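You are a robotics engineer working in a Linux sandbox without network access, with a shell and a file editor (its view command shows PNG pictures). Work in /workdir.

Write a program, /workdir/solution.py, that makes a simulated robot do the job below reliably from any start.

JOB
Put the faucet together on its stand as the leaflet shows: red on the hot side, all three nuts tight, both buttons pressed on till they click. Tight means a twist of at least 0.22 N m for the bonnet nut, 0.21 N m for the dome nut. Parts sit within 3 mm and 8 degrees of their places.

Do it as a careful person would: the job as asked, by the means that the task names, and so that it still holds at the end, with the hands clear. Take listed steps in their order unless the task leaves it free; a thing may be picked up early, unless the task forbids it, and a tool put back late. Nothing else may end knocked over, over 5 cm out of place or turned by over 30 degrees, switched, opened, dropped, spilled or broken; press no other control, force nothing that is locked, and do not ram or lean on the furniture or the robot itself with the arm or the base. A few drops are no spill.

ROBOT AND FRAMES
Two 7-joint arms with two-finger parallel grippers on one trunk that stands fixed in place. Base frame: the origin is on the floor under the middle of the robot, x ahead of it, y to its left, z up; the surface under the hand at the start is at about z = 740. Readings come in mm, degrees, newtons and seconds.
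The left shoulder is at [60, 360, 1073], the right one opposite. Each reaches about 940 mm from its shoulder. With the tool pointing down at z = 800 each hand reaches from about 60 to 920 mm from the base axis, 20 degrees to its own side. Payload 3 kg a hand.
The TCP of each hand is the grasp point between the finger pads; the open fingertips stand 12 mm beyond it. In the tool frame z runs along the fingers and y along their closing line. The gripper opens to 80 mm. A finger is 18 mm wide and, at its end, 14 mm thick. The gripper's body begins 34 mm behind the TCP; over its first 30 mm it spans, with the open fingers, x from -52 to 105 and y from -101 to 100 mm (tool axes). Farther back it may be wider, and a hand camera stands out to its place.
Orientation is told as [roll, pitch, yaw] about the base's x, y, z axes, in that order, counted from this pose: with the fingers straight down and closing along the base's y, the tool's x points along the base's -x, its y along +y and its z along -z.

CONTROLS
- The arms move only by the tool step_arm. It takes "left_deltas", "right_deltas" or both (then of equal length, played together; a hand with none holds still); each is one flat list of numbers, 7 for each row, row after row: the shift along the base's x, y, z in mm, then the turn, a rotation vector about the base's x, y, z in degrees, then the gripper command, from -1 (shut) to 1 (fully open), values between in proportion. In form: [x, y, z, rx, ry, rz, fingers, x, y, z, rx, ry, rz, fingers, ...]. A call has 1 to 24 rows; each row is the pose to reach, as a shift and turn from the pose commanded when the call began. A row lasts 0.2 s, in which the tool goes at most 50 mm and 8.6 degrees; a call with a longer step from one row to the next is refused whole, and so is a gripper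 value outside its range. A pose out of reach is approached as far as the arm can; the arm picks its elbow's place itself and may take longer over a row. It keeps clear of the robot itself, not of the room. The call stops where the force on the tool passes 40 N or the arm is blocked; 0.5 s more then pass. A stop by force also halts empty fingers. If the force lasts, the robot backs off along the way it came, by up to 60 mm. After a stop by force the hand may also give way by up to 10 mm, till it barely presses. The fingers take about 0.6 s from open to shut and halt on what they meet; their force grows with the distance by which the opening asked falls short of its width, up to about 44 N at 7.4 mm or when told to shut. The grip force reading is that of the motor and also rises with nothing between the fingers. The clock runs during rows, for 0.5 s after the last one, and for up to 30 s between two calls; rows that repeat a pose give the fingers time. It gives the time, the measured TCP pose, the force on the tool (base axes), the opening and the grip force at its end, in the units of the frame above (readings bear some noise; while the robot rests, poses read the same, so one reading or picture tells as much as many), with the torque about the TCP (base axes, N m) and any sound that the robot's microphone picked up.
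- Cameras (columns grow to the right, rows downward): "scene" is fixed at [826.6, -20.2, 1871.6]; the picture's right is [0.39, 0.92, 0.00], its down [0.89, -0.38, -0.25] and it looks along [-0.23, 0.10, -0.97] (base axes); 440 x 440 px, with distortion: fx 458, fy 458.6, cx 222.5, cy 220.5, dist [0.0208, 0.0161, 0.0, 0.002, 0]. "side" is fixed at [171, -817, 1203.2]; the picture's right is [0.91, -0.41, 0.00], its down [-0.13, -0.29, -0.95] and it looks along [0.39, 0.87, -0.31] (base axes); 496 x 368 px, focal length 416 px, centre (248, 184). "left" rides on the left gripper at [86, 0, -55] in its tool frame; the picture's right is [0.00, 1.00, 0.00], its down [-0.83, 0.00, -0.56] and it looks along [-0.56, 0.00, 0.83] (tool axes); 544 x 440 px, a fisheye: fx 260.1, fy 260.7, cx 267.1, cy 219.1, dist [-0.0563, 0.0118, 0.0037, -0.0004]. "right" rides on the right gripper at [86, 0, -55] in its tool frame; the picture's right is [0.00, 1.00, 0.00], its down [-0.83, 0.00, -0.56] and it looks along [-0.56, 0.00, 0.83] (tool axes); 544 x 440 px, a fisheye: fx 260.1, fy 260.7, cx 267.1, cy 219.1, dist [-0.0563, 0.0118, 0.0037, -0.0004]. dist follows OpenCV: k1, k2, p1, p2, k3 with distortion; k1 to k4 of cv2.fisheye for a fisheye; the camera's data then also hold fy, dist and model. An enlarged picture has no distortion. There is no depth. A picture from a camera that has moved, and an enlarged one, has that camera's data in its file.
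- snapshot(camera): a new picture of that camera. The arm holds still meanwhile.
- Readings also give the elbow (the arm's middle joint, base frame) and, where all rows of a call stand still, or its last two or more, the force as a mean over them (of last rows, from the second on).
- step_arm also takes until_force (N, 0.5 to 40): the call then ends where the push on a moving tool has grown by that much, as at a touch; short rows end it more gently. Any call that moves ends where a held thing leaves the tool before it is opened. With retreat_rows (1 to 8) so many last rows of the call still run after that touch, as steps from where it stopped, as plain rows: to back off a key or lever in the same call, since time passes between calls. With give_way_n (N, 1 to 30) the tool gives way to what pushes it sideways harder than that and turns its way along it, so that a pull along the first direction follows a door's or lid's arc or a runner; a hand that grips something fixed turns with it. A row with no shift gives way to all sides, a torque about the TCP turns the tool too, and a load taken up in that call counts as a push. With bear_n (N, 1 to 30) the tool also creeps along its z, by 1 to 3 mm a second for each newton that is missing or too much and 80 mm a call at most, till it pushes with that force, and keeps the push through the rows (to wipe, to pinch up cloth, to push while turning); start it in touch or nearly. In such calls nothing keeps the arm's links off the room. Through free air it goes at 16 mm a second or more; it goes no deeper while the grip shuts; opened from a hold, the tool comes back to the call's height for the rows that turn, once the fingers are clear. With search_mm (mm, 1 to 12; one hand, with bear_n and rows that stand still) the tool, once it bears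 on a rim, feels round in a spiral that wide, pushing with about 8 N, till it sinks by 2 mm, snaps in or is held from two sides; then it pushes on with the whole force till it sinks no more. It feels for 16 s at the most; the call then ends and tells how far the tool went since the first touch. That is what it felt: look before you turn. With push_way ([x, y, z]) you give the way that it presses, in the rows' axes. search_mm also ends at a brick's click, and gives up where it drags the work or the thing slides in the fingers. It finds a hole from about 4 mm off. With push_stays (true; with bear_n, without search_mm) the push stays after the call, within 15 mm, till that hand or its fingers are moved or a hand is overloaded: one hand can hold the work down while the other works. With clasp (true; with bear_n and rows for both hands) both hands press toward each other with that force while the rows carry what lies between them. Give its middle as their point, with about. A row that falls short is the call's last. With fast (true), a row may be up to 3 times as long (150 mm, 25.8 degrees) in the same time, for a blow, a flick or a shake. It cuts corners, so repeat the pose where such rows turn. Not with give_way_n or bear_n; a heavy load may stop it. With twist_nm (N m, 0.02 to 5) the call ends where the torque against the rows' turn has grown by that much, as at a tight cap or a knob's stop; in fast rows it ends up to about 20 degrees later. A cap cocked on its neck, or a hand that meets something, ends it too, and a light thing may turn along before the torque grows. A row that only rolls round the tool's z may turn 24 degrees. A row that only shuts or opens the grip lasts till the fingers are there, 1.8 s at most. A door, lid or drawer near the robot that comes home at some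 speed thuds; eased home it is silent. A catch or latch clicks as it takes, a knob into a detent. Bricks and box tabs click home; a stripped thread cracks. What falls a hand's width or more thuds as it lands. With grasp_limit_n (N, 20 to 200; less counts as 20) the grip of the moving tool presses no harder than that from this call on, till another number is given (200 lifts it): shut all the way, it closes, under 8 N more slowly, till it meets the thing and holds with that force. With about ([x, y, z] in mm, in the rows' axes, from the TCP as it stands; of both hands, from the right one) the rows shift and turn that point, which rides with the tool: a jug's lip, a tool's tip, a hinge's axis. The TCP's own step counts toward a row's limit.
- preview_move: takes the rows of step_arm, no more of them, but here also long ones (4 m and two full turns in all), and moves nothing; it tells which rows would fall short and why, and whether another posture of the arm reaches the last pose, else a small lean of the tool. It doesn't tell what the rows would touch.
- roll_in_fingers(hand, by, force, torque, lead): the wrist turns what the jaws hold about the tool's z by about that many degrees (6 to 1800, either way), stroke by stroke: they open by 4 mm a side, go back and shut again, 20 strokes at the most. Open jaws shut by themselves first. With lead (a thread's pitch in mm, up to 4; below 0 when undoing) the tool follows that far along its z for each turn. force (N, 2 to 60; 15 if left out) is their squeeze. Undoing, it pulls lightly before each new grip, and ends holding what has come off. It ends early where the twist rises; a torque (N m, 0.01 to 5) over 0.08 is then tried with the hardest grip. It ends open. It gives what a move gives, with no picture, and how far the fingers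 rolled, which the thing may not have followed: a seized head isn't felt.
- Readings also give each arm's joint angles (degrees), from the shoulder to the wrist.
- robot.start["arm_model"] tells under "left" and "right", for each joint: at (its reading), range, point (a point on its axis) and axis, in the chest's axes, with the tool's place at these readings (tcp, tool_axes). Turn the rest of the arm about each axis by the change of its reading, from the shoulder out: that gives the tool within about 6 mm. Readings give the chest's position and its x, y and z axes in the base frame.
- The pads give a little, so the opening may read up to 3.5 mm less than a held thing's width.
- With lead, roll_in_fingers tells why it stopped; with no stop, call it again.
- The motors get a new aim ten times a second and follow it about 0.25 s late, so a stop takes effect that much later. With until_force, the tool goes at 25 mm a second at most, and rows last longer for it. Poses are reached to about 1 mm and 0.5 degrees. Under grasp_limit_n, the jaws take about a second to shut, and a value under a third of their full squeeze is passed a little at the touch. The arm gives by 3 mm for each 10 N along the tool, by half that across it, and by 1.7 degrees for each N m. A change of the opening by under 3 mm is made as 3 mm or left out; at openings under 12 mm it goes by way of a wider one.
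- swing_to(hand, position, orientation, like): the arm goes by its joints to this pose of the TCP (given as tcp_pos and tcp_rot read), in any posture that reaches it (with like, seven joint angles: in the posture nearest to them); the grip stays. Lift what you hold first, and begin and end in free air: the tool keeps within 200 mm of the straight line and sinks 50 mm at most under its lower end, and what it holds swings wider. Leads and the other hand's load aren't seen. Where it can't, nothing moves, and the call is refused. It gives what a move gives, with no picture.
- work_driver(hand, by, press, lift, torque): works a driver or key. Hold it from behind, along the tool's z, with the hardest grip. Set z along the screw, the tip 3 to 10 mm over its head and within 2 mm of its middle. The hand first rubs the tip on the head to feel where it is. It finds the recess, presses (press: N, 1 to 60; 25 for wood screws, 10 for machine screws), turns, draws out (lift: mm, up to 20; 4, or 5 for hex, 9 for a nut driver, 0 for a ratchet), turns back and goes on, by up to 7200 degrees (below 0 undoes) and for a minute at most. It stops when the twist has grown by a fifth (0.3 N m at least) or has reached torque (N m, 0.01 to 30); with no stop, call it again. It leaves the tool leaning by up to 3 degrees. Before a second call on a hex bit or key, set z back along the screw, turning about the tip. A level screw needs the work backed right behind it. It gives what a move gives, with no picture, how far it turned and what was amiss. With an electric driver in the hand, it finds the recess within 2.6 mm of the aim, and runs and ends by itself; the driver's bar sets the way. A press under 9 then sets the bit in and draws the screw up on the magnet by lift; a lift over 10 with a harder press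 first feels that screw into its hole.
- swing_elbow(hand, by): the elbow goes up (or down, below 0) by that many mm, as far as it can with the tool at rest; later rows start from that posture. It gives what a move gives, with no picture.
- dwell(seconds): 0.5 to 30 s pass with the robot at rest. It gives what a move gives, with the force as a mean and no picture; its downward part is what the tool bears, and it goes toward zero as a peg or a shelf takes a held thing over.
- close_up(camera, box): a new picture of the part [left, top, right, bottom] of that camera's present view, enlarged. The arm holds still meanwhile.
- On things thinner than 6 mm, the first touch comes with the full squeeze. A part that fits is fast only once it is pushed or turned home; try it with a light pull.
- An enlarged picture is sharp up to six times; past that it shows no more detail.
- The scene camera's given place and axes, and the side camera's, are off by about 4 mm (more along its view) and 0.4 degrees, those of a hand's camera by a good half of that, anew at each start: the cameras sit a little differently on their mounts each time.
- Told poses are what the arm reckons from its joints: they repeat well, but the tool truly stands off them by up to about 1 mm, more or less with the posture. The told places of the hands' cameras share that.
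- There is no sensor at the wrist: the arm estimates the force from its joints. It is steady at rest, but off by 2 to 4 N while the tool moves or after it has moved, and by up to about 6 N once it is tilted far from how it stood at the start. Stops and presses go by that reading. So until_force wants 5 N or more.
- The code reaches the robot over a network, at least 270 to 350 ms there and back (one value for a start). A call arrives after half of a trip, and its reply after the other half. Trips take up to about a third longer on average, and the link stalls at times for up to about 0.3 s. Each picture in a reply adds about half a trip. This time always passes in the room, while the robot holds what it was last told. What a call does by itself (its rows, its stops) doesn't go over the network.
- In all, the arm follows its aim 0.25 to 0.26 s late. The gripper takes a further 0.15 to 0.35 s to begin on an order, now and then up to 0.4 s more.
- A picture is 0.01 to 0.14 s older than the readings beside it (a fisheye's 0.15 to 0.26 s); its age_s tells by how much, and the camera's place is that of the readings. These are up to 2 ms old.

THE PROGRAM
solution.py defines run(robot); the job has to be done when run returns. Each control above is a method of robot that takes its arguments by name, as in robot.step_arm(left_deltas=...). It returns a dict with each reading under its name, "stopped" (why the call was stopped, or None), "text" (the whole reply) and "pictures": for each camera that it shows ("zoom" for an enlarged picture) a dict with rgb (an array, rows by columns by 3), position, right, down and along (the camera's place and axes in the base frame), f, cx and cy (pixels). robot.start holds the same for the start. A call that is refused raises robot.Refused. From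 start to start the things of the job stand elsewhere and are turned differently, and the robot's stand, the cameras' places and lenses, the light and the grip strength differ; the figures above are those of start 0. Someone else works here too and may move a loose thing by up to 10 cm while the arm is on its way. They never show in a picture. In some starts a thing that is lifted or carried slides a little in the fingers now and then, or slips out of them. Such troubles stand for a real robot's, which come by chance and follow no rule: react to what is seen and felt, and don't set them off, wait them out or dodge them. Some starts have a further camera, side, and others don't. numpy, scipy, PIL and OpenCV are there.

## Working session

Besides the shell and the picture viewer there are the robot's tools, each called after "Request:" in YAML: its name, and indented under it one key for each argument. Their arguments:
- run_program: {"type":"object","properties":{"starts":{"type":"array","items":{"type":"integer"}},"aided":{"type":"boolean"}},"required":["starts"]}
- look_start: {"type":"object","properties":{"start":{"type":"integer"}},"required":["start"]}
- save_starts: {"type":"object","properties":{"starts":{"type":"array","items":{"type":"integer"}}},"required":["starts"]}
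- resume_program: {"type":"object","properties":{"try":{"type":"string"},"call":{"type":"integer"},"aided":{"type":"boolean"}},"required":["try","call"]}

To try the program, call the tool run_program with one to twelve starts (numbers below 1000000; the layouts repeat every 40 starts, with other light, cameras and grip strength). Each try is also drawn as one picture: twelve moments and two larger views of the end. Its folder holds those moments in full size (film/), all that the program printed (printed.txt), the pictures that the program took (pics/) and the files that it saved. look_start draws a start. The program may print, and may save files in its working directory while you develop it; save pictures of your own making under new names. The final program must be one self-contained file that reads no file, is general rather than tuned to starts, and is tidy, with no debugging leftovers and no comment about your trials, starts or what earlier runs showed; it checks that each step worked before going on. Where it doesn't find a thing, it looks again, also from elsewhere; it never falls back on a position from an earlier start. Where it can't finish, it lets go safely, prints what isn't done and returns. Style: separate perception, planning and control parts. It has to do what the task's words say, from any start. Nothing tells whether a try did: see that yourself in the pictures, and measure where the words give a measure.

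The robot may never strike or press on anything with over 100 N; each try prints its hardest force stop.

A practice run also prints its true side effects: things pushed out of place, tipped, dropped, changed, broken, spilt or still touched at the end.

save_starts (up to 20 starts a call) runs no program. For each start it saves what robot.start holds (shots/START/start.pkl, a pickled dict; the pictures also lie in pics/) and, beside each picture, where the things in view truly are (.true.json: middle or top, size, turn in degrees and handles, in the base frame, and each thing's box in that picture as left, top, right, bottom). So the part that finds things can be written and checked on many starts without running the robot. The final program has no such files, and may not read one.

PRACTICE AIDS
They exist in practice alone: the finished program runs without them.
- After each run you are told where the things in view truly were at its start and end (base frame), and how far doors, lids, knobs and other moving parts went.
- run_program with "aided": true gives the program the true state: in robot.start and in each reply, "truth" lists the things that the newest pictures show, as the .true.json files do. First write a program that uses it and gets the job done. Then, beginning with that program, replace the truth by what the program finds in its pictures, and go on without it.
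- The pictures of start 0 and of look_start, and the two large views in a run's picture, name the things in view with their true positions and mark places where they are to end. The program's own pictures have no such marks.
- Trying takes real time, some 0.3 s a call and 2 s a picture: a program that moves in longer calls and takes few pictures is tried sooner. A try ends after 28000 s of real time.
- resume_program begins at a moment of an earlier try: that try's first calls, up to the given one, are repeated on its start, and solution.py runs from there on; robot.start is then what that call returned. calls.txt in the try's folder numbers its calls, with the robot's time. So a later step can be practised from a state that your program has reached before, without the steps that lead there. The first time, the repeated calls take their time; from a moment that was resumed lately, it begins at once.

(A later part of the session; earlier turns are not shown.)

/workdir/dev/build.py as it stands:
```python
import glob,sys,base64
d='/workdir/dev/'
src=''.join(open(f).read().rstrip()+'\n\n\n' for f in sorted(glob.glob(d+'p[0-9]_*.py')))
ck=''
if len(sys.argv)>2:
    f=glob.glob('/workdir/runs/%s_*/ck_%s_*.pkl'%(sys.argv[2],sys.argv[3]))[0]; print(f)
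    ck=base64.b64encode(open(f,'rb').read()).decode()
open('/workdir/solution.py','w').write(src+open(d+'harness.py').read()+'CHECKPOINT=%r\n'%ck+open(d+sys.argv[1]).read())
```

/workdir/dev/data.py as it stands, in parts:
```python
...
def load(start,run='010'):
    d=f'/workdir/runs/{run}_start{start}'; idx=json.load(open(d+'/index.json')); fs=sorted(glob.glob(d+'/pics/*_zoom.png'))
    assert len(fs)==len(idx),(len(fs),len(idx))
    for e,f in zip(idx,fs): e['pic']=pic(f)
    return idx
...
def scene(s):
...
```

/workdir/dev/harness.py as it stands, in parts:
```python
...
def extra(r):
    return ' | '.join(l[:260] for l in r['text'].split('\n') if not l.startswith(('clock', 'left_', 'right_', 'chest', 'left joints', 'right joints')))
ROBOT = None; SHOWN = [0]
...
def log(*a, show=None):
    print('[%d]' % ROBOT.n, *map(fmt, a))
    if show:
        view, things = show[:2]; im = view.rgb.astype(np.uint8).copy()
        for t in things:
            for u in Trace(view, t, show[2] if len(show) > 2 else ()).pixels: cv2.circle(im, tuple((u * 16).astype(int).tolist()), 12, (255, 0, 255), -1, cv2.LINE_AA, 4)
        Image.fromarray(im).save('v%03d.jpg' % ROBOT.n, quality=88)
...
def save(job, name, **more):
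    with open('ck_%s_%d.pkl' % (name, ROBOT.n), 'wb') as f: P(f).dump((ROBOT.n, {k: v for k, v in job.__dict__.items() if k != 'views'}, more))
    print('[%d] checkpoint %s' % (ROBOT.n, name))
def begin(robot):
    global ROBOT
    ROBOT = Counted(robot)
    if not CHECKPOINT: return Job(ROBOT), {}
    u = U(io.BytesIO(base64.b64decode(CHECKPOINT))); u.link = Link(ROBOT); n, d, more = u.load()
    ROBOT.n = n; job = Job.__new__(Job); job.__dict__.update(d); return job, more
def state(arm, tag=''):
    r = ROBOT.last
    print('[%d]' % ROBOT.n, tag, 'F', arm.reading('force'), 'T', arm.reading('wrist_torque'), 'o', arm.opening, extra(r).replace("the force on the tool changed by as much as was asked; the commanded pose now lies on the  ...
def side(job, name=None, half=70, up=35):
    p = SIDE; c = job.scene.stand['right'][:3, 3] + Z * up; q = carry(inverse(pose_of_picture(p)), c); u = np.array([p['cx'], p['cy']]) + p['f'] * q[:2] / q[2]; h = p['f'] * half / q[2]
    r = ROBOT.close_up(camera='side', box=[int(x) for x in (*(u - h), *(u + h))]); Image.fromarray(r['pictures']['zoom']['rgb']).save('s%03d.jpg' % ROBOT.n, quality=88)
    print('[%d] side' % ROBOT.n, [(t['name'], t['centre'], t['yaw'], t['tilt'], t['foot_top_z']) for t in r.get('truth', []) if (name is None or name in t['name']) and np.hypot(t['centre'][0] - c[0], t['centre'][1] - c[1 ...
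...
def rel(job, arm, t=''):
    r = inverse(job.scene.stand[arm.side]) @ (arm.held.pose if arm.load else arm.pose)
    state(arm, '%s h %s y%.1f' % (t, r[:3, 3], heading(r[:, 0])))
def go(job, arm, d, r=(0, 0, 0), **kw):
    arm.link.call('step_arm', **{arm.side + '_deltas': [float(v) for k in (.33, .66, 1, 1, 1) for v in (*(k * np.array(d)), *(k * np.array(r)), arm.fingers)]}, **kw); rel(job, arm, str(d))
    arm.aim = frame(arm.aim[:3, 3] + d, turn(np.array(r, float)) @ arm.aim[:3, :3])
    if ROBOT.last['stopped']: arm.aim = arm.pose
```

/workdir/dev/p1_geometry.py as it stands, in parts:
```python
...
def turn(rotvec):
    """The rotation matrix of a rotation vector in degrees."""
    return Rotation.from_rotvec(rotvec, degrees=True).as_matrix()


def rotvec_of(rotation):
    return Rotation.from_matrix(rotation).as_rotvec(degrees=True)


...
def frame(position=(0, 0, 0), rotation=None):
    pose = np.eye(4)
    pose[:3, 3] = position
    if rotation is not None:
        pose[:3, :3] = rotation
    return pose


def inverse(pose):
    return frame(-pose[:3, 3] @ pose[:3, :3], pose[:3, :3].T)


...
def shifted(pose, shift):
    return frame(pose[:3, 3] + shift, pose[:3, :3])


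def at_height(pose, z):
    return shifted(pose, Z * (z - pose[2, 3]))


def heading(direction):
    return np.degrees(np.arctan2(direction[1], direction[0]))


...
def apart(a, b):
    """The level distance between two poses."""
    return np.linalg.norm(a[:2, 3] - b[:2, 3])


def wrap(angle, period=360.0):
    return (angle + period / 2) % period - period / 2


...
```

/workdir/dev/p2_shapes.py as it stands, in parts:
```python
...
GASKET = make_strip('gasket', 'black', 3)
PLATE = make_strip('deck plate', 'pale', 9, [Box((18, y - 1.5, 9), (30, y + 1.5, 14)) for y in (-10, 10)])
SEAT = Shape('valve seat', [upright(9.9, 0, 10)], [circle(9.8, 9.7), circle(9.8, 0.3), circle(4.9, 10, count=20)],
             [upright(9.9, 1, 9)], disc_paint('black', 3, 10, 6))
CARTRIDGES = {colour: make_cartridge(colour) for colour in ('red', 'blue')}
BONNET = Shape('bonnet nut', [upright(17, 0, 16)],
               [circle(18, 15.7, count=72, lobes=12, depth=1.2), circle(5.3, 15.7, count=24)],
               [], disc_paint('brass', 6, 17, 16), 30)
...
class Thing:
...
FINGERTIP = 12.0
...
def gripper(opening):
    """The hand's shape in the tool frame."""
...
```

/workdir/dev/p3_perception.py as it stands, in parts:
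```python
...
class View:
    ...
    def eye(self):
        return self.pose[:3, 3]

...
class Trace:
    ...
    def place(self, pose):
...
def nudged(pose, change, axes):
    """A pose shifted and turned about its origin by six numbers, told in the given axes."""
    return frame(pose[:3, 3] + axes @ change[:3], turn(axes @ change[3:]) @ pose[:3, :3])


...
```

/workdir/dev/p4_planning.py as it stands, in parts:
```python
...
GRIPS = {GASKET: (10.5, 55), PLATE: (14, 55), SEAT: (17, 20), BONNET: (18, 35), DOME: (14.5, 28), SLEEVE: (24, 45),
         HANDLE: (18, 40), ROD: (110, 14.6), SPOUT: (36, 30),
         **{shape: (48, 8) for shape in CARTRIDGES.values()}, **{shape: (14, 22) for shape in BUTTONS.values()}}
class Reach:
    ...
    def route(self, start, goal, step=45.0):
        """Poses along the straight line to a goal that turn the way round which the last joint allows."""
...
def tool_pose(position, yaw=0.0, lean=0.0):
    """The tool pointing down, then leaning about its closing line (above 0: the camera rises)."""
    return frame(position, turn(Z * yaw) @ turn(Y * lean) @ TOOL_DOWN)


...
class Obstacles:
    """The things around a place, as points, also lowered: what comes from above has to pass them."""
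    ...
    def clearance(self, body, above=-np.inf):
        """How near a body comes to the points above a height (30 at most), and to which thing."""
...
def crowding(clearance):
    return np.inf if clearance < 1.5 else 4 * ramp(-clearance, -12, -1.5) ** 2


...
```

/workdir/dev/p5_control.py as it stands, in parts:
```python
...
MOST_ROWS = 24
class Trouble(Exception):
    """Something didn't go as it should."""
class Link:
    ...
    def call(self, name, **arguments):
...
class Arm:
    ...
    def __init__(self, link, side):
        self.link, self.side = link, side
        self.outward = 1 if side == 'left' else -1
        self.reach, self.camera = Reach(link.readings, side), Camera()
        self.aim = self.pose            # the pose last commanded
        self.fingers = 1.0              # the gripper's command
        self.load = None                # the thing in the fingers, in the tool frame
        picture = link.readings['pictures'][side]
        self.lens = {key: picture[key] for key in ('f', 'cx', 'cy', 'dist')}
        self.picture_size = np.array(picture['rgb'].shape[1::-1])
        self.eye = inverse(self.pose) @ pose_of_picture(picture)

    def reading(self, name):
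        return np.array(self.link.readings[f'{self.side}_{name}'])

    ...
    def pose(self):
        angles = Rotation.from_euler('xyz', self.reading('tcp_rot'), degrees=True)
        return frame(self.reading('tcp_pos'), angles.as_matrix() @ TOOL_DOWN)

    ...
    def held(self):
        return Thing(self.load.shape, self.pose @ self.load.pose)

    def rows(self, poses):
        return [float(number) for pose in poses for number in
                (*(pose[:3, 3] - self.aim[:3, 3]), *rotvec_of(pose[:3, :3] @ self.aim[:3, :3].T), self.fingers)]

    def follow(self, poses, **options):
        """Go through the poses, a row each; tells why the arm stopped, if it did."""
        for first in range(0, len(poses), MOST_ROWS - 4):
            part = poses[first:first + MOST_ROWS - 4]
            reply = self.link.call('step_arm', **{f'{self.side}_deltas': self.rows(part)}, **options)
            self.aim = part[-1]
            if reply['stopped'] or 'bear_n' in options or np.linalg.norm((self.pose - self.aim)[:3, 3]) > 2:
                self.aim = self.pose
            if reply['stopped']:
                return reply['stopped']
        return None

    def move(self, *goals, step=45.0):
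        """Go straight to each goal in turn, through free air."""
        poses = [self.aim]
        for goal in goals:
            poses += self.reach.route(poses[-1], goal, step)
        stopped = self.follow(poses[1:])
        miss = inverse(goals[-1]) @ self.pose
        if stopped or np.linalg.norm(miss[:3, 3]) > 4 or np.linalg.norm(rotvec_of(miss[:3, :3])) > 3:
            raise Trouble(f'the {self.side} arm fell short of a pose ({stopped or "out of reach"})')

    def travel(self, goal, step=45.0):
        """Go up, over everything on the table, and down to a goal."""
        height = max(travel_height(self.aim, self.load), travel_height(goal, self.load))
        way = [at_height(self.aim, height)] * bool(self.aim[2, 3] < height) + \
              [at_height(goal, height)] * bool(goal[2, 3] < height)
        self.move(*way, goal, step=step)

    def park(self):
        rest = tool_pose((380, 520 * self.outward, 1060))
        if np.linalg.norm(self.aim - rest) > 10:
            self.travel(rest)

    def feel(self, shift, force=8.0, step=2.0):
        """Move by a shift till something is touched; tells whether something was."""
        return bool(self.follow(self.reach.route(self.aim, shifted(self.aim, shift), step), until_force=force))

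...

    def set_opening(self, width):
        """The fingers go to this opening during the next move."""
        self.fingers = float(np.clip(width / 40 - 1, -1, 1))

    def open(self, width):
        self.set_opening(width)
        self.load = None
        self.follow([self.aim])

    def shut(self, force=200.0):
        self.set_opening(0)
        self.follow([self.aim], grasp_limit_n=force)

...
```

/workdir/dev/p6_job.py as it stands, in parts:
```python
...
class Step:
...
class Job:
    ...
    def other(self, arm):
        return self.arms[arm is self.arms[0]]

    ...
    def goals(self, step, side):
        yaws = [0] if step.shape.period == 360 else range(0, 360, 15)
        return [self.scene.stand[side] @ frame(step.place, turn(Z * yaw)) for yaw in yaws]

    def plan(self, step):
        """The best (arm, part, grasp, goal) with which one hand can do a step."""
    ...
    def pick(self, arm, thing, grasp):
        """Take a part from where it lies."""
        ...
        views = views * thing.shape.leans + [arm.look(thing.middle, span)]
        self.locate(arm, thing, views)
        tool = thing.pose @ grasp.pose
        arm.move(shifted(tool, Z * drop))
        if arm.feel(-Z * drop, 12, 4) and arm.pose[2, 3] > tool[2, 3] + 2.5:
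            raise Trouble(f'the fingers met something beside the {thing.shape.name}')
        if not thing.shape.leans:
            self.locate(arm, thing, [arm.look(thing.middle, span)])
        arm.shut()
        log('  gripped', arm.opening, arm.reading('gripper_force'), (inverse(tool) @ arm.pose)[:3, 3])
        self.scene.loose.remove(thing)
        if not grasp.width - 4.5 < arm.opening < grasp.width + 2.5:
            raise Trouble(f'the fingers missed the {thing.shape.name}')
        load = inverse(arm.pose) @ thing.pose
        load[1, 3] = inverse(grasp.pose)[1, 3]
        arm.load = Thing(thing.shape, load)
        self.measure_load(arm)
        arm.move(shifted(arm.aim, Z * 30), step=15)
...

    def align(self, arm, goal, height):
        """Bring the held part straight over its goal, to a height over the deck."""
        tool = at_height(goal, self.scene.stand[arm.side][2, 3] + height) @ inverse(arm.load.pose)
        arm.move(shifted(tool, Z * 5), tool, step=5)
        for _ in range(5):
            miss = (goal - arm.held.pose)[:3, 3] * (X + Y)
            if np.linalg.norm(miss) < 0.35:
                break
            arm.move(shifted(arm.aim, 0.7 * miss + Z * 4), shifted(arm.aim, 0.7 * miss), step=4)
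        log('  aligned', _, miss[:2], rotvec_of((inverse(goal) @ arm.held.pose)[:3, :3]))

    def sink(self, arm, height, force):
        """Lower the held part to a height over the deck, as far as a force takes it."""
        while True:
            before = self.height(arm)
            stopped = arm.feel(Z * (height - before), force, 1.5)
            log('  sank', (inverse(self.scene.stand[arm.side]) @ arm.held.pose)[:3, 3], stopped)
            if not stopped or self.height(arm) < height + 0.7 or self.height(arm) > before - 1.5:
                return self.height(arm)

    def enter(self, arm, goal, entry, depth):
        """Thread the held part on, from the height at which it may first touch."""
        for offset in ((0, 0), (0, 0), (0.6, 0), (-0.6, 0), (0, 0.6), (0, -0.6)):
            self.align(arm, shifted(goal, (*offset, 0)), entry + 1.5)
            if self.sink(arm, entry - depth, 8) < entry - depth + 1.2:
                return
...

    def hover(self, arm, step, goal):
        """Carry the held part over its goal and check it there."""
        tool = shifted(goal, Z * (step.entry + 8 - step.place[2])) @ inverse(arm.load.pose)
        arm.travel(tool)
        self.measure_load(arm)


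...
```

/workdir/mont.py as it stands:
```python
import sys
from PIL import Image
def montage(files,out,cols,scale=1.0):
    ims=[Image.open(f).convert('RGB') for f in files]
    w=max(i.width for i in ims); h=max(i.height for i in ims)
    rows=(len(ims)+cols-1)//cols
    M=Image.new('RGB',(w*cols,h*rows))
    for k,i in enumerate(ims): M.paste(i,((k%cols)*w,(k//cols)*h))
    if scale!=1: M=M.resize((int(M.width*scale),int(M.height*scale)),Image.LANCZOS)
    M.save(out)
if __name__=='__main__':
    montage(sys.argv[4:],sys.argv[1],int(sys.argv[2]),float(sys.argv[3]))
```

```bash
cd /workdir/dev
python - <<'EOF'
import re
s=open('p5_control.py').read()
s=s.replace("""            if reply['stopped'] or 'bear_n' in options or np.linalg.norm((self.pose - self.aim)[:3, 3]) > 2:
""","""            if reply['stopped'] or 'bear_n' in options:
""")
s=s.replace('''    def set_opening(self, width):''','''    def relax(self):
        """Stop pushing."""
        if np.linalg.norm((self.pose - self.aim)[:3, 3]) > 1:
            self.follow([frame(self.pose[:3, 3], self.aim[:3, :3])])

    def set_opening(self, width):''')
open('p5_control.py','w').write(s)
s=open('p6_job.py').read()
a=s.index('    def sink('); b=s.index('    def hover(')
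s=s[:a]+'''    def drive(self, arm, tool, force):
        """Push the tool straight down to a pose, as far as a force takes it; tells how far it fell short."""
        for _ in range(int((arm.pose - tool)[2, 3] / 8) + 6):
            miss = (tool - arm.pose)[:3, 3]
            if miss[2] > -0.5:
                break
            shift = np.append(np.clip(0.7 * miss[:2], -0.8, 0.8), max(miss[2], -10))
            stopped = arm.feel(shift, max(5.0, force - arm.reading('force')[2]), 1.5)
            log('    drive', (arm.pose - tool)[:3, 3], arm.reading('force'), stopped)
            if stopped:
                break
        arm.relax()
        return (arm.pose - tool)[2, 3]

    def sink(self, arm, goal, height, force):
        """Push the held part down to a height over the deck; tells the height that it got to."""
        tool = at_height(goal, self.scene.stand[arm.side][2, 3] + height) @ inverse(arm.load.pose)
        return height + self.drive(arm, tool, force)

    def tamp(self, height, force):
        """Press what lies round the post down to a height, with leaning fingers on either side of the post."""
        plans = []
        for arm in self.arms:
            stand = self.scene.stand[arm.side]
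            things = [thing for thing in self.scene.furniture + self.scene.loose]
            obstacles = Obstacles(things, stand[:3, 3])
            for yaw in (180, 165, 195, 0, 15, -15):
                tool = stand @ tool_pose(Z * height, yaw, 45) @ frame((9, 0, -FINGERTIP))
                cost = max(arm.reach.cost(tool), arm.reach.cost(shifted(tool, Z * 100))) + abs(wrap(yaw, 180)) / 15
                plans.append((cost + crowding(obstacles.clearance(Thing(gripper(20), tool))[0]), arm, tool))
        cost, arm, tool = min(plans, key=lambda plan: plan[0])
        log('tamp', [round(plan[0], 1) for plan in plans])
        if cost == np.inf:
            raise Trouble('there is no room to press beside the post')
        self.other(arm).park()
        arm.set_opening(21)
        arm.travel(shifted(tool, Z * 80))
        arm.move(shifted(tool, Z * 35), step=15)
        short = self.drive(arm, shifted(tool, -Z * 3), force) - 3
        arm.move(shifted(tool, Z * 80))
        return short

'''+s[b:]
open('p6_job.py','w').write(s)
EOF
cat > x2.py <<'EOF'
def run(robot):
    job,m=begin(robot); arm,goal=m['arm'],m['goal']
    log('sank',job.sink(arm,goal,26.5,32)); arm.open(63); arm.move(shifted(arm.aim,Z*70)); side(job,'gasket')
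    log('tamp',job.tamp(3,32)); side(job,'gasket'); job.scene.built.append(Thing(GASKET,frame()))
    step=Step('plate',PLATE,(0,0,33.5),75,'')
    arm,thing,grasp,goal=job.plan(step); job.pick(arm,thing,grasp); job.hover(arm,step,goal); job.align(arm,goal,65)
    log('sank',job.sink(arm,goal,26.5,12)); arm.open(63); arm.move(shifted(arm.aim,Z*70)); side(job,'plate')
    job.scene.built.append(Thing(PLATE,frame(Z*3))); save(job,'plate')
    step=Step('seat',SEAT,(0,51,26),30,'')
    arm,thing,grasp,goal=job.plan(step); job.pick(arm,thing,grasp); job.hover(arm,step,goal); job.align(arm,goal,32); save(job,'seat',arm=arm,goal=goal); side(job,'seat')
    log('sank',job.sink(arm,goal,24,25)); arm.open(28); side(job,'seat')
EOF
python build.py x2.py 019 hover
```

```text
/workdir/runs/019_start0/ck_hover_57.pkl
```

Request:
resume_program:
  try: "019_start0"
  call: 57
  aided: true

```text
start 0: the program ran to its end; ended at 215 s after 73 calls; force stops 0; side effects: none; picture: runs/025_start0/film.png
truly, at the start (base frame, mm): deck gasket middle [729.0, 328.0, 759.0], turned -94.0 degrees; deck plate middle [539.0, 391.0, 747.0], turned 46.0 degrees; valve seat middle [673.0, 426.0, 745.0], turned 22.0 degrees; red cartridge middle [468.0, 116.0, 770.0], turned -121.0 degrees; trim sleeve middle [666.0, -260.0, 755.0], turned 88.0 degrees; faucet handle middle [392.0, -95.0, 752.0], turned -36.0 degrees; valve seat middle [560.0, 262.0, 745.0], turned 29.0 degrees; blue cartridge middle [645.0, -94.0, 770.0], turned 158.0 degrees; trim sleeve middle [747.0, -335.0, 755.0], turned 8.0 degrees; faucet handle middle [585.0, -205.0, 752.0], turned 114.0 degrees; faucet spout middle [720.0, 98.0, 753.0], turned 54.0 degrees; lift rod middle [815.0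, -111.0, 810.0], turned -61.0 degrees; bonnet nut middle [387.0, 250.0, 748.0], turned -113.0 degrees; red index button middle [513.0, 84.0, 745.0], turned 154.0 degrees; bonnet nut middle [830.0, 103.0, 748.0], turned -7.0 degrees; blue index button middle [443.0, 40.0, 745.0], turned 124.0 degrees
truly, at the end (base frame, mm): deck gasket middle [629.0, 49.0, 792.0], turned -90.0 degrees; deck plate middle [628.0, 50.0, 800.0], turned -90.0 degrees; valve seat middle [673.0, 426.0, 745.0], turned 22.0 degrees; red cartridge middle [468.0, 116.0, 770.0], turned -121.0 degrees; trim sleeve middle [666.0, -260.0, 755.0], turned 88.0 degrees; faucet handle middle [392.0, -95.0, 752.0], turned -36.0 degrees; valve seat middle [625.0, 101.0, 799.0], turned 15.0 degrees; blue cartridge middle [645.0, -94.0, 770.0], turned 158.0 degrees; trim sleeve middle [747.0, -335.0, 755.0], turned 8.0 degrees; faucet handle middle [585.0, -205.0, 752.0], turned 114.0 degrees; faucet spout middle [720.0, 98.0, 753.0], turned 54.0 degrees; lift rod middle [815.0, -111.0, 810.0], turned -61.0 degrees; bonnet nut middle [387.0, 250.0, 748.0], turned -113.0 degrees; red index button middle [513.0, 84.0, 745.0], turned 154.0 degrees; bonnet nut middle [830.0, 103.0, 748.0], turned -7.0 degrees; blue index button middle [443.0, 40.0, 745.0], turned 124.0 degrees
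-0.28 -0.42  4.75] [-2.7  0.6 17.1] False
[74]     drive [ 1.62 -0.82  2.25] [-0.1 -2.3 19.2] False
[75]     drive [ 0.92 -0.52  2.05] [ 0.8 -2.3 22.5] False
[76]     drive [ 0.92 -0.72  2.05] [ 0.4 -2.8 26.3] False
[77]     drive [ 1.12 -0.32  1.95] [ 0.2 -2.9 30.4] False
[78]     drive [ 0.12 -0.52  2.05] [ 0.5 -2.5 34.2] False
[79]     drive [0.02 0.08 1.95] [ 0.6 -2.7 38.4] False
[81] tamp -0.65
[82] side [('deck gasket', [629.0, 49.0, 791.0], -90.0, 0, [790.0, 793.0])]
[82] plans [(np.float64(2.6), 'left')]
[86]   locate deck plate@[540.2 389.2 742. ] y136.0 t0.9 s0.85 moved [ 0.14  0.15 -0.55]
[88]   locate deck plate@[540.2 389.3 741.7] y135.9 t0.7 s0.82 moved [ 0.04  0.08 -0.3 ]
[91]   gripped 54.80 43.8 [ 0.35 -0.02  1.45]
[92]   in hand deck plate@[540.2 389.4 741.6] y135.8 t0.5 s0.81 shift [-0.06  0.13  0.11] turn [-0.16 -0.09  0.13]
[96]   in hand deck plate@[624.4  51.3 871.7] y0.4 t0.5 s0.80 shift [ 0.2  -0.26  0.51] turn [ 0.13 -0.3  -0.06]
[98]   aligned 1 [-0.05  0.22] [ 0.06 -0.06  0.18]
[99]     drive [ 0.63 -0.12 27.23] [ 0.3  0.4 -0.6] False
[100]     drive [ 0.43  0.58 16.93] [0.1 0.3 0.6] False
[101]     drive [-0.27  0.28  6.83] [-0.1 -0.8 -0.3] False
[102]     drive [-0.17  0.28  0.43] [-0.9 -0.1  0.7] False
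[103] sank 26.93
[106] side [('deck plate', [628.0, 50.0, 800.0], -90.0, 0, [793.0, 807.0])]
[106] checkpoint plate
[106] plans [(np.float64(5.1), 'left'), (np.float64(5.3), 'left')]
[109]   locate valve seat@[559.6 262.9 740. ] y-0.0 t0.0 s0.92 moved [0.52 0.55 0.  ]
[111]   locate valve seat@[560.1 262.3 740. ] y0.0 t0.0 s0.79 moved [ 0.49 -0.6   0.  ]
[114]   locate valve seat@[560. 262. 740.] y0.0 t0.0 s0.70 moved [-0.04 -0.33  0.  ]
[115]   gripped 16.90 43.8 [ 0.27 -0.14  1.1 ]
[116]   in hand valve seat@[560.1 262.7 740.4] y0.0 t0.5 s0.55 shift [ 0.68  0.36 -0.43] turn [-0.05 -0.54 -0.  ]
[119]   in hand valve seat@[624.6 102.1 827.2] y-15.0 t1.9 s0.55 shift [-0.57 -0.05 -0.22] turn [-0.39  1.53  0.  ]
[122]   aligned 2 [ 0.02 -0.35] [ 0.    0.19 -0.09]
[122] checkpoint seat
[123] side [('valve seat', [625.0, 102.0, 826.0], 14.0, 1, [821.0, 831.0])]
[124]     drive [0.03 0.03 2.67] [-1.   2.3  7.6] False
[125]     drive [0.03 0.03 2.67] [-2.7  3.6 11.9] False
[126]     drive [ 0.03 -0.07  2.57] [-5.5  4.6 18.2] False
[127]     drive [ 0.03 -0.07  2.57] [-7.5  5.8 22.7] False
[128]     drive [ 0.53 -0.77  2.57] [0.5 0.  3.5] True
[128] sank 26.57
[130] side [('valve seat', [625.0, 101.0, 799.0], 15.0, 0, [794.0, 804.0])]
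```

```bash
cd /workdir/dev
python - <<'EOF'
s=open('p5_control.py').read()
s=s.replace("""        self.aim = self.pose            # the pose last commanded
""","""        self.aim = self.pose            # the pose last asked for
        self.commanded = self.pose      # the pose that the robot counts its rows from
""")
a=s.index('    def rows('); b=s.index('    def travel(')
s=s[:a]+'''    def rows(self, poses):
        origin = self.commanded
        return [float(number) for pose in poses for number in
                (*(pose - origin)[:3, 3], *rotvec_of(pose[:3, :3] @ origin[:3, :3].T), self.fingers)]

    def follow(self, poses, **options):
        """Go through the poses, a row each; tells why the arm stopped, if it did."""
        for first in range(0, len(poses), MOST_ROWS - 4):
            part = poses[first:first + MOST_ROWS - 4]
            reply = self.link.call('step_arm', **{f'{self.side}_deltas': self.rows(part)}, **options)
            self.aim = self.commanded = self.pose if reply['stopped'] or 'bear_n' in options else part[-1]
            if reply['stopped']:
                return reply['stopped']
        return None

    def move(self, *goals, step=45.0):
        """Go straight to each goal in turn, through free air."""
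        poses = [self.aim]
        for goal in goals:
            poses += self.reach.route(poses[-1], goal, step)
        stopped = self.follow(poses[1:])
        shift, twist = (self.pose - goals[-1])[:3, 3], rotvec_of(self.pose[:3, :3] @ goals[-1][:3, :3].T)
        if stopped or np.linalg.norm(shift) > 4 or np.linalg.norm(twist) > 3:
            raise Trouble(f'the {self.side} arm fell short of a pose ({stopped or "out of reach"})')
        self.commanded = nudged(self.aim, 0.6 * np.append(shift, twist), np.eye(3))

'''+s[b:]
open('p5_control.py','w').write(s)
s=open('p6_job.py').read()
a=s.index('    def align('); b=s.index('    def sink(')
s=s[:a]+'''    def align(self, arm, goal, height):
        """Bring the held part straight over its goal, to a height over the deck."""
        tool = at_height(goal, self.scene.stand[arm.side][2, 3] + height) @ inverse(arm.load.pose)
        for _ in range(5):
            arm.move(shifted(tool, Z * 4), tool, step=4)
            if apart(arm.held.pose, goal) < 0.35:
                break
        log('  aligned', _, (arm.pose - tool)[:3, 3], rotvec_of((inverse(goal) @ arm.held.pose)[:3, :3]))

    def drive(self, arm, tool, force):
        """Push the tool straight down to a pose, as far as a force takes it; tells how far it fell short."""
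        rest = arm.reading('force')[2]
        for _ in range(int((arm.pose - tool)[2, 3] / 8) + 8):
            miss, spare = (tool - arm.pose)[:3, 3], force - (arm.reading('force')[2] - rest)
            if miss[2] > -0.5 or spare < 1:
                break
            shift = np.append(np.clip(0.7 * miss[:2], -0.8, 0.8), max(miss[2], -10, -0.4 * spare if spare < 5 else -10))
            stopped = arm.feel(shift, max(5.0, spare), 1.5)
            if stopped:
                break
        log('    drive', (arm.pose - tool)[:3, 3], arm.reading('force'), stopped)
        arm.relax()
        return (arm.pose - tool)[2, 3]

'''+s[b:]
s=s.replace("        arm.shut()\n","        arm.shut(20 if thing.shape is SEAT else 200)\n")
open('p6_job.py','w').write(s)
s=open('harness.py').read()
s=s.replace("job.__dict__.update(d); return job, more","job.__dict__.update(d)\n    for a in job.arms: a.__dict__.setdefault('commanded', a.aim)\n    return job, more")
s=s.replace("    arm.aim = frame(arm.aim[:3, 3] + d, turn(np.array(r, float)) @ arm.aim[:3, :3])\n    if ROBOT.last['stopped']: arm.aim = arm.pose","    arm.aim = arm.commanded = frame(arm.commanded[:3, 3] + d, turn(np.array(r, float)) @ arm.commanded[:3, :3])\n    if ROBOT.last['stopped']: arm.aim = arm.commanded = arm.pose")
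s+='''
def fetch(job, step):
    arm, thing, grasp, goal = job.plan(step); job.pick(arm, thing, grasp); job.hover(arm, step, goal); job.align(arm, goal, step.entry + 1.5); return arm, goal
def leave(job, arm, step, z=None):
    arm.open(GRIPS[step.shape][1] + 9); side(job, step.title); arm.move(shifted(arm.aim, Z * 70)); job.scene.built.append(Thing(step.shape, frame((*step.place[:2], step.place[2] if z is None else z))))
'''
open('harness.py','w').write(s)
EOF
cat > x2.py <<'EOF'
def run(robot):
    job,m=begin(robot)
    for y in (51,-51):
        step=Step('seat',SEAT,(0,y,26),30,''); arm,goal=fetch(job,step)
        log('sank',job.sink(arm,goal,24,10)); leave(job,arm,step,4)
    save(job,'seats')
    for y,c in ((51,'red'),(-51,'blue')):
        step=Step('cartridge',CARTRIDGES[c],(0,y,14),30,''); arm,goal=fetch(job,step)
        log('sank',job.sink(arm,goal,10,10)); log('sank',job.sink(arm,goal,10,28)); leave(job,arm,step)
    save(job,'cartridges')
    step=Step('nut',BONNET,(0,51,21),73,'',30); arm,goal=fetch(job,step)
    log('sank',job.sink(arm,goal,10,8)); side(job,'nut'); save(job,'nut',arm=arm,goal=goal)
EOF
python build.py x2.py 025 plate
```

```text
/workdir/runs/025_start0/ck_plate_106.pkl
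```

Request:
resume_program:
  try: "025_start0"
  call: 106
  aided: true

```text
start 0: the program ran to its end; ended at 372 s after 129 calls; force stops 0; side effects: fc nut0 is still touched; picture: runs/026_start0/film.png
truly, at the start (base frame, mm): deck gasket middle [729.0, 328.0, 759.0], turned -94.0 degrees; deck plate middle [539.0, 391.0, 747.0], turned 46.0 degrees; valve seat middle [673.0, 426.0, 745.0], turned 22.0 degrees; red cartridge middle [468.0, 116.0, 770.0], turned -121.0 degrees; trim sleeve middle [666.0, -260.0, 755.0], turned 88.0 degrees; faucet handle middle [392.0, -95.0, 752.0], turned -36.0 degrees; valve seat middle [560.0, 262.0, 745.0], turned 29.0 degrees; blue cartridge middle [645.0, -94.0, 770.0], turned 158.0 degrees; trim sleeve middle [747.0, -335.0, 755.0], turned 8.0 degrees; faucet handle middle [585.0, -205.0, 752.0], turned 114.0 degrees; faucet spout middle [720.0, 98.0, 753.0], turned 54.0 degrees; lift rod middle [815.0, -111.0, 810.0], turned -61.0 degrees; bonnet nut middle [387.0, 250.0, 748.0], turned -113.0 degrees; red index button middle [513.0, 84.0, 745.0], turned 154.0 degrees; bonnet nut middle [830.0, 103.0, 748.0], turned -7.0 degrees; blue index button middle [443.0, 40.0, 745.0], turned 124.0 degrees
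truly, at the end (base frame, mm): deck gasket middle [629.0, 49.0, 792.0], turned -90.0 degrees; deck plate middle [628.0, 50.0, 800.0], turned -90.0 degrees; red cartridge middle [625.0, 102.0, 834.0], turned -121.0 degrees; trim sleeve middle [666.0, -260.0, 755.0], turned 88.0 degrees; faucet handle middle [392.0, -95.0, 752.0], turned -36.0 degrees; valve seat middle [625.0, 100.0, 799.0], turned 13.0 degrees; blue cartridge middle [625.0, -3.0, 834.0], turned 155.0 degrees; trim sleeve middle [747.0, -335.0, 755.0], turned 8.0 degrees; faucet handle middle [585.0, -205.0, 752.0], turned 114.0 degrees; faucet spout middle [720.0, 98.0, 753.0], turned 54.0 degrees; lift rod middle [815.0, -111.0, 810.0], turned -61.0 degrees; bonnet nut middle [625.0, 101.0, 824.0], turned -135.0 degrees; red index button middle [513.0, 84.0, 745.0], turned 154.0 degrees; bonnet nut middle [830.0, 103.0, 748.0], turned -7.0 degrees; blue index button middle [443.0, 40.0, 745.0], turned 124.0 degrees; dome nut middle [512.0, 34.0, 749.0], turned -7.0 degrees
ocate red cartridge@[468.  116.3 740. ] y0.0 t0.0 s0.90 moved [-0.08 -0.08  0.  ]
[160]   gripped 8.00 44.0 [-0.42 -0.13  0.3 ]
[161]   in hand red cartridge@[468.2 117.3 740.8] y-0.0 t0.2 s0.94 shift [ 0.84  0.36 -0.78] turn [-0.13  0.09  0.  ]
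[164]   in hand red cartridge@[625.2  98.2 826. ] y0.1 t2.0 s0.77 shift [-4.49 -0.11  2.46] turn [ 0.17  1.86 -0.  ]
[169]   aligned 4 [ 0.09 -0.22 -0.19] [ 0.07 -0.04  0.43]
[170]     drive [ 0.39 -1.32 16.71] [ 1.5 -2.1  2.2] True
[170] sank 26.71
[178]     drive [ 0.39 -0.92  2.01] [  2.9 -11.2  30.8] False
[179] sank 12.21
[181] side [('red cartridge', [625.0, 103.0, 834.0], -121.0, 4, [803.0, 864.0])]
[182] plans [(np.float64(2.1), 'left'), (np.float64(2.0), 'right')]
[186]   locate blue cartridge@[643.9 -93.4 740. ] y-0.0 t0.0 s0.93 moved [-0.28  0.37  0.  ]
[188]   locate blue cartridge@[644.1 -93.1 740. ] y-0.0 t0.0 s0.94 moved [0.17 0.32 0.  ]
[191]   locate blue cartridge@[644.4 -92.6 740. ] y-0.0 t0.0 s0.81 moved [ 0.36  0.46 -0.  ]
[192]   gripped 7.90 43.9 [ 0.23  0.31 -0.2 ]
[193]   in hand blue cartridge@[643.9 -90.  737.9] y-0.0 t1.3 s0.80 shift [-3.46  0.55  2.1 ] turn [-0.05  1.3   0.  ]
[196]   in hand blue cartridge@[622.5  -3.8 829. ] y-0.3 t3.1 s0.80 shift [ 0.78 -0.2  -1.4 ] turn [-0.33  3.    0.02]
[198]   aligned 1 [0.16 0.13 0.01] [-0.04  0.2   0.06]
[200]     drive [ 0.36  0.03 15.51] [-2.   0.  11.8] False
[201] sank 25.51
[206]     drive [0.76 0.93 2.91] [-1.3  1.3 31.1] False
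[207] sank 13.11
[209] side [('red cartridge', [625.0, 103.0, 834.0], -121.0, 4, [803.0, 864.0]), ('blue cartridge', [625.0, -3.0, 834.0], 155.0, 4, [803.0, 864.0])]
[210] checkpoint cartridges
[210] plans [(np.float64(5.2), 'left'), (np.float64(6.0), 'right')]
[214]   locate bonnet nut@[386.6 251.  740. ] y6.6 t0.0 s0.89 moved [ 0.19  0.27 -0.  ]
[216]   locate bonnet nut@[387.1 250.3 740. ] y6.3 t0.0 s0.89 moved [ 0.5  -0.69  0.  ]
[219]   locate bonnet nut@[387.8 249.2 740. ] y6.9 t0.0 s0.82 moved [ 0.74 -1.11  0.  ]
[220]   gripped 34.80 44.0 [-0.7   0.51 -0.1 ]
[221]   in hand bonnet nut@[387.7 250.5 740.6] y6.9 t0.7 s0.94 shift [ 1.35  0.06 -0.55] turn [-0.09 -0.7   0.04]
[224]   in hand bonnet nut@[625.  102.1 871.4] y-14.8 t0.3 s0.87 shift [0.08 0.42 0.4 ] turn [ 0.11 -0.13 -0.05]
[229]   aligned 4 [0.17 0.26 0.07] [-0.08  0.09 -0.03]
[234]     drive [ 0.67 -0.74 16.07] [ 1.  -0.2  0.9] True
[234] sank 26.07
[235] side [('bonnet nut', [625.0, 101.0, 824.0], -135.0, 0, [816.0, 832.0])]
[235] checkpoint nut
```

```bash
cd /workdir/dev; cat >> harness.py <<'EOF'
def roll(job, arm, **kw):
    r = arm.link.call('roll_in_fingers', hand=arm.side, **kw); arm.aim = arm.commanded = arm.pose; arm.set_opening(arm.opening); rel(job, arm, str(kw)); print(r['text'].split('\n')[-1][:600], arm.reading('joint angles')[-1])
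EOF
cat > x2.py <<'EOF'
def run(robot):
    job,m=begin(robot); arm,goal=m['arm'],m['goal']; rel(job,arm); print(arm.reading('joint angles'))
    roll(job,arm,by=360,force=20,torque=0.3,lead=1.5); side(job,'nut',45,30)
    roll(job,arm,by=1440,force=20,torque=0.3,lead=1.5); side(job,'nut',45,30)
    print(ROBOT.last.keys())
EOF
python build.py x2.py 026 nut
```

```text
/workdir/runs/026_start0/ck_nut_235.pkl
```

Request:
resume_program:
  try: "026_start0"
  call: 235
  aided: true

```text
start 0: the program ran to its end; ended at 394 s after 4 calls; force stops 2, the hardest at 60 N; side effects: none; picture: runs/027_start0/film.png
truly, at the start (base frame, mm): deck gasket middle [729.0, 328.0, 759.0], turned -94.0 degrees; deck plate middle [539.0, 391.0, 747.0], turned 46.0 degrees; valve seat middle [673.0, 426.0, 745.0], turned 22.0 degrees; red cartridge middle [468.0, 116.0, 770.0], turned -121.0 degrees; trim sleeve middle [666.0, -260.0, 755.0], turned 88.0 degrees; faucet handle middle [392.0, -95.0, 752.0], turned -36.0 degrees; valve seat middle [560.0, 262.0, 745.0], turned 29.0 degrees; blue cartridge middle [645.0, -94.0, 770.0], turned 158.0 degrees; trim sleeve middle [747.0, -335.0, 755.0], turned 8.0 degrees; faucet handle middle [585.0, -205.0, 752.0], turned 114.0 degrees; faucet spout middle [720.0, 98.0, 753.0], turned 54.0 degrees; lift rod middle [815.0, -111.0, 810.0], turned -61.0 degrees; bonnet nut middle [387.0, 250.0, 748.0], turned -113.0 degrees; red index button middle [513.0, 84.0, 745.0], turned 154.0 degrees; bonnet nut middle [830.0, 103.0, 748.0], turned -7.0 degrees; blue index button middle [443.0, 40.0, 745.0], turned 124.0 degrees
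truly, at the end (base frame, mm): deck gasket middle [629.0, 49.0, 792.0], turned -90.0 degrees; deck plate middle [628.0, 50.0, 800.0], turned -90.0 degrees; red cartridge middle [625.0, 102.0, 834.0], turned -121.0 degrees; trim sleeve middle [666.0, -260.0, 755.0], turned 88.0 degrees; faucet handle middle [392.0, -95.0, 752.0], turned -36.0 degrees; valve seat middle [625.0, 100.0, 799.0], turned 13.0 degrees; blue cartridge middle [625.0, -3.0, 834.0], turned 155.0 degrees; trim sleeve middle [747.0, -335.0, 755.0], turned 8.0 degrees; faucet handle middle [585.0, -205.0, 752.0], turned 114.0 degrees; faucet spout middle [720.0, 98.0, 753.0], turned 54.0 degrees; lift rod middle [815.0, -111.0, 810.0], turned -61.0 degrees; bonnet nut middle [625.0, 101.0, 823.0], turned 32.0 degrees; red index button middle [513.0, 84.0, 745.0], turned 154.0 degrees; bonnet nut middle [830.0, 103.0, 748.0], turned -7.0 degrees; blue index button middle [443.0, 40.0, 745.0], turned 124.0 degrees; dome nut middle [512.0, 34.0, 749.0], turned -7.0 degrees
[235]  h [ 0.83 50.25 25.87] y-15.0 F [ 0.9 -0.4  0.5] T [-0.16 -0.04  0.15] o 34.8 6.57 times; it has an f, cx and cy of its own
[ -0.8  35.7  26.8 109.7 -24.8  40.9 -35.3]
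[236] {'by': 360, 'force': 20, 'torque': 0.3, 'lead': 1.5} h [-11.5   51.11  23.16] y-125.5 F [-4.7  4.3  1.9] T [-0.22 -0.15 -0.19] o 53.7 stops so far: 1, the hardest at 60 N | stopped: the force on the tool passed its limit at 60 N (the readings are from after the stop); the commanded pose is now the measured one | fingers rolled: 170.0 | strokes: 2
strokes: 2 -135.1
[237] side [('bonnet nut', [625.0, 101.0, 823.0], 56.0, 0, [815.0, 831.0])]
[238] {'by': 1440, 'force': 20, 'torque': 0.3, 'lead': 1.5} h [-9.33 52.73 23.96] y-127.6 F [-0.8  0.7  2.6] T [-0.3  -0.02  0.08] o 51.9 stops so far: 2, the hardest at 60 N | stopped: the force on the tool passed its limit at 40 N (the readings are from after the stop); the commanded pose is now the measured one | fingers rolled: 60.0 | strokes: 1
strokes: 1 -138.6
[239] side [('bonnet nut', [625.0, 101.0, 823.0], 32.0, 0, [815.0, 831.0])]
dict_keys(['stopped', 'text', '10.22 times; it has an f, cx and cy of its own', 'truth', 'pictures'])
```

```bash
cd /workdir/runs/; python /workdir/mont.py /tmp/m1.png 3 1 026_start0/s235.jpg 027_start0/s237.jpg 027_start0/s239.jpg
```

```text
(no output)
```

View /tmp/m1.png

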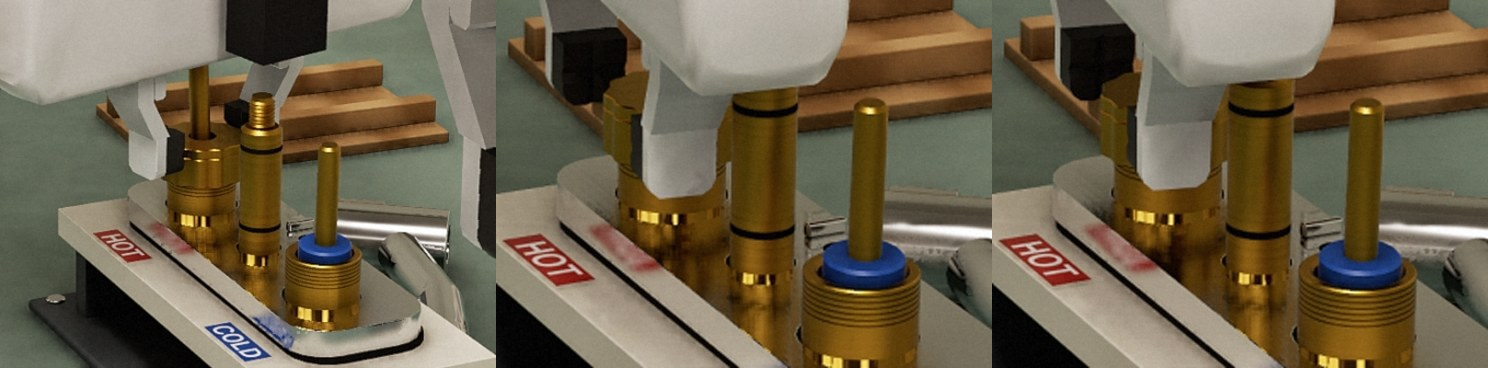

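```bash
cd /workdir/dev
cat > x2.py <<'EOF'
def run(robot):
    job,m=begin(robot); arm,goal=m['arm'],m['goal']; S=job.scene.stand[arm.side]
    def at(a,h=45): return S@tool_pose((0,51,h),-90+a)
    print(heading(arm.pose[:,0]),heading(at(0)[:,0]))
    def tz(): return round(float(arm.reading('wrist_torque')[2]),2)
    def nut(): return [(t['centre'][2],t['yaw']) for t in ROBOT.last.get('truth',[]) if 'bonnet' in t['name'] and t['centre'][2]>800]
    arm.open(44); base=-90 if abs(wrap(heading(arm.pose[:,0])-heading(at(0)[:,0])))<90 else 90
    def at(a,h=44.5): return S@tool_pose((0,51,h),base+a)
    for k in range(24):
        arm.move(at(45)); arm.shut(); t0=tz(); o=arm.opening
        st=arm.follow([at(a) for a in np.arange(37.5,-46,-7.5)],twist_nm=0.2,**({'bear_n':4} if k<1 else {}))
        print(k,o,t0,tz(),arm.reading('force'),round(wrap(heading(arm.pose[:,0])-heading(at(0)[:,0])),1),st,nut())
        if st: break
        arm.open(44)
    side(job,'nut',45,30); save(job,'snug',arm=arm)
    for j in range(14):
        arm.follow([arm.aim@frame(rotation=turn(Z*3))]*2); print(j,tz(),round(wrap(heading(arm.pose[:,0])-heading(at(0)[:,0])),1),nut(),extra(ROBOT.last))
    side(job,'nut',45,30)
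EOF
python build.py x2.py 026 nut
```

```text
/workdir/runs/026_start0/ck_nut_235.pkl
```

Request:
resume_program:
  try: "026_start0"
  call: 235
  aided: true

```text
start 0: the program ran to its end; ended at 410 s after 24 calls; force stops 0; side effects: fc nut0 is still touched; picture: runs/028_start0/film.png
truly, at the start (base frame, mm): deck gasket middle [729.0, 328.0, 759.0], turned -94.0 degrees; deck plate middle [539.0, 391.0, 747.0], turned 46.0 degrees; valve seat middle [673.0, 426.0, 745.0], turned 22.0 degrees; red cartridge middle [468.0, 116.0, 770.0], turned -121.0 degrees; trim sleeve middle [666.0, -260.0, 755.0], turned 88.0 degrees; faucet handle middle [392.0, -95.0, 752.0], turned -36.0 degrees; valve seat middle [560.0, 262.0, 745.0], turned 29.0 degrees; blue cartridge middle [645.0, -94.0, 770.0], turned 158.0 degrees; trim sleeve middle [747.0, -335.0, 755.0], turned 8.0 degrees; faucet handle middle [585.0, -205.0, 752.0], turned 114.0 degrees; faucet spout middle [720.0, 98.0, 753.0], turned 54.0 degrees; lift rod middle [815.0, -111.0, 810.0], turned -61.0 degrees; bonnet nut middle [387.0, 250.0, 748.0], turned -113.0 degrees; red index button middle [513.0, 84.0, 745.0], turned 154.0 degrees; bonnet nut middle [830.0, 103.0, 748.0], turned -7.0 degrees; blue index button middle [443.0, 40.0, 745.0], turned 124.0 degrees
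truly, at the end (base frame, mm): deck gasket middle [629.0, 49.0, 792.0], turned -90.0 degrees; deck plate middle [628.0, 50.0, 800.0], turned -90.0 degrees; red cartridge middle [625.0, 102.0, 834.0], turned -121.0 degrees; trim sleeve middle [666.0, -260.0, 755.0], turned 88.0 degrees; faucet handle middle [392.0, -95.0, 752.0], turned -36.0 degrees; blue cartridge middle [625.0, -3.0, 834.0], turned 155.0 degrees; trim sleeve middle [747.0, -335.0, 755.0], turned 8.0 degrees; faucet handle middle [585.0, -205.0, 752.0], turned 114.0 degrees; faucet spout middle [720.0, 98.0, 753.0], turned 54.0 degrees; lift rod middle [815.0, -111.0, 810.0], turned -61.0 degrees; bonnet nut middle [625.0, 101.0, 823.0], turned 67.0 degrees; red index button middle [513.0, 84.0, 745.0], turned 154.0 degrees; bonnet nut middle [830.0, 103.0, 748.0], turned -7.0 degrees; blue index button middle [443.0, 40.0, 745.0], turned 124.0 degrees; dome nut middle [512.0, 34.0, 749.0], turned -7.0 degrees; ribbed rest middle [774.0, 325.0, 749.0], turned -94.0 degrees
103.80000000000001 90.07902545529075
0 35.3 0.1 0.11 [ 1.6 -1.6  2. ] -45.0 None [(824.0, 136.0)]
1 35.2 0.03 0.3 [-0.3 -0.2 -0.4] 17.9 stopped in row 5 (left hand): the torque grew by the amount asked; the commanded pose is now the measured one [(824.0, 109.0)]
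[244] side [('bonnet nut', [625.0, 101.0, 824.0], 109.0, 0, [816.0, 832.0])]
[244] checkpoint snug
0 0.1 14.9 [(823.0, 106.0)] 
1 0.09 11.9 [(823.0, 103.0)] 
2 0.14 9.0 [(823.0, 100.0)] 
3 -0.08 5.9 [(823.0, 97.0)] 
4 -0.02 2.9 [(823.0, 94.0)] 
5 0.05 0.1 [(823.0, 91.0)] 
6 0.09 -3.0 [(823.0, 88.0)] 
7 -0.03 -5.9 [(823.0, 85.0)] 
8 0.07 -9.0 [(823.0, 82.0)] 
9 0.04 -12.2 [(823.0, 78.0)] 
10 0.12 -15.2 [(823.0, 76.0)] 
11 0.09 -18.1 [(823.0, 73.0)] 
12 0.17 -21.2 [(823.0, 70.0)] 
13 0.13 -23.9 [(823.0, 67.0)] 
[259] side [('bonnet nut', [625.0, 101.0, 823.0], 67.0, 0, [815.0, 831.0])]
```

```bash
cd /workdir/dev; cat > x2.py <<'EOF'
def run(robot):
    job,m=begin(robot); arm=m['arm']; S=job.scene.stand[arm.side]
    def tz(): return round(float(arm.reading('wrist_torque')[2]),2)
    def nut(): return [(t['centre'][2],t['yaw']) for t in ROBOT.last.get('truth',[]) if 'bonnet' in t['name'] and t['centre'][2]>800]
    def at(a,h=44.5): return S@tool_pose((0,51,h),-90+a)
    def ang(): return round(wrap(heading(arm.pose[:,0])-heading(at(0)[:,0])),1)
    arm.open(44)
    for k in range(24):
        arm.move(at(45)); arm.shut(); t0=tz(); o=arm.opening; T=[]
        for a0 in (45,15,-15):
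            st=arm.follow([at(a0-a) for a in (5,10,15,20,25,30)],twist_nm=0.4); T.append((tz(),float(ang())))
            if st: break
        print(k,o,t0,T,arm.reading('force'),bool(st),nut())
        if st: break
        arm.open(44)
    side(job,'nut',45,30); save(job,'snug',arm=arm)
    for j in range(16):
        arm.follow([arm.aim@frame(rotation=turn(Z*2))]*2); print(j,tz(),ang(),nut(),extra(ROBOT.last))
    side(job,'nut',45,30)
EOF
python build.py x2.py 028 snug
```

```text
/workdir/runs/028_start0/ck_snug_244.pkl
```

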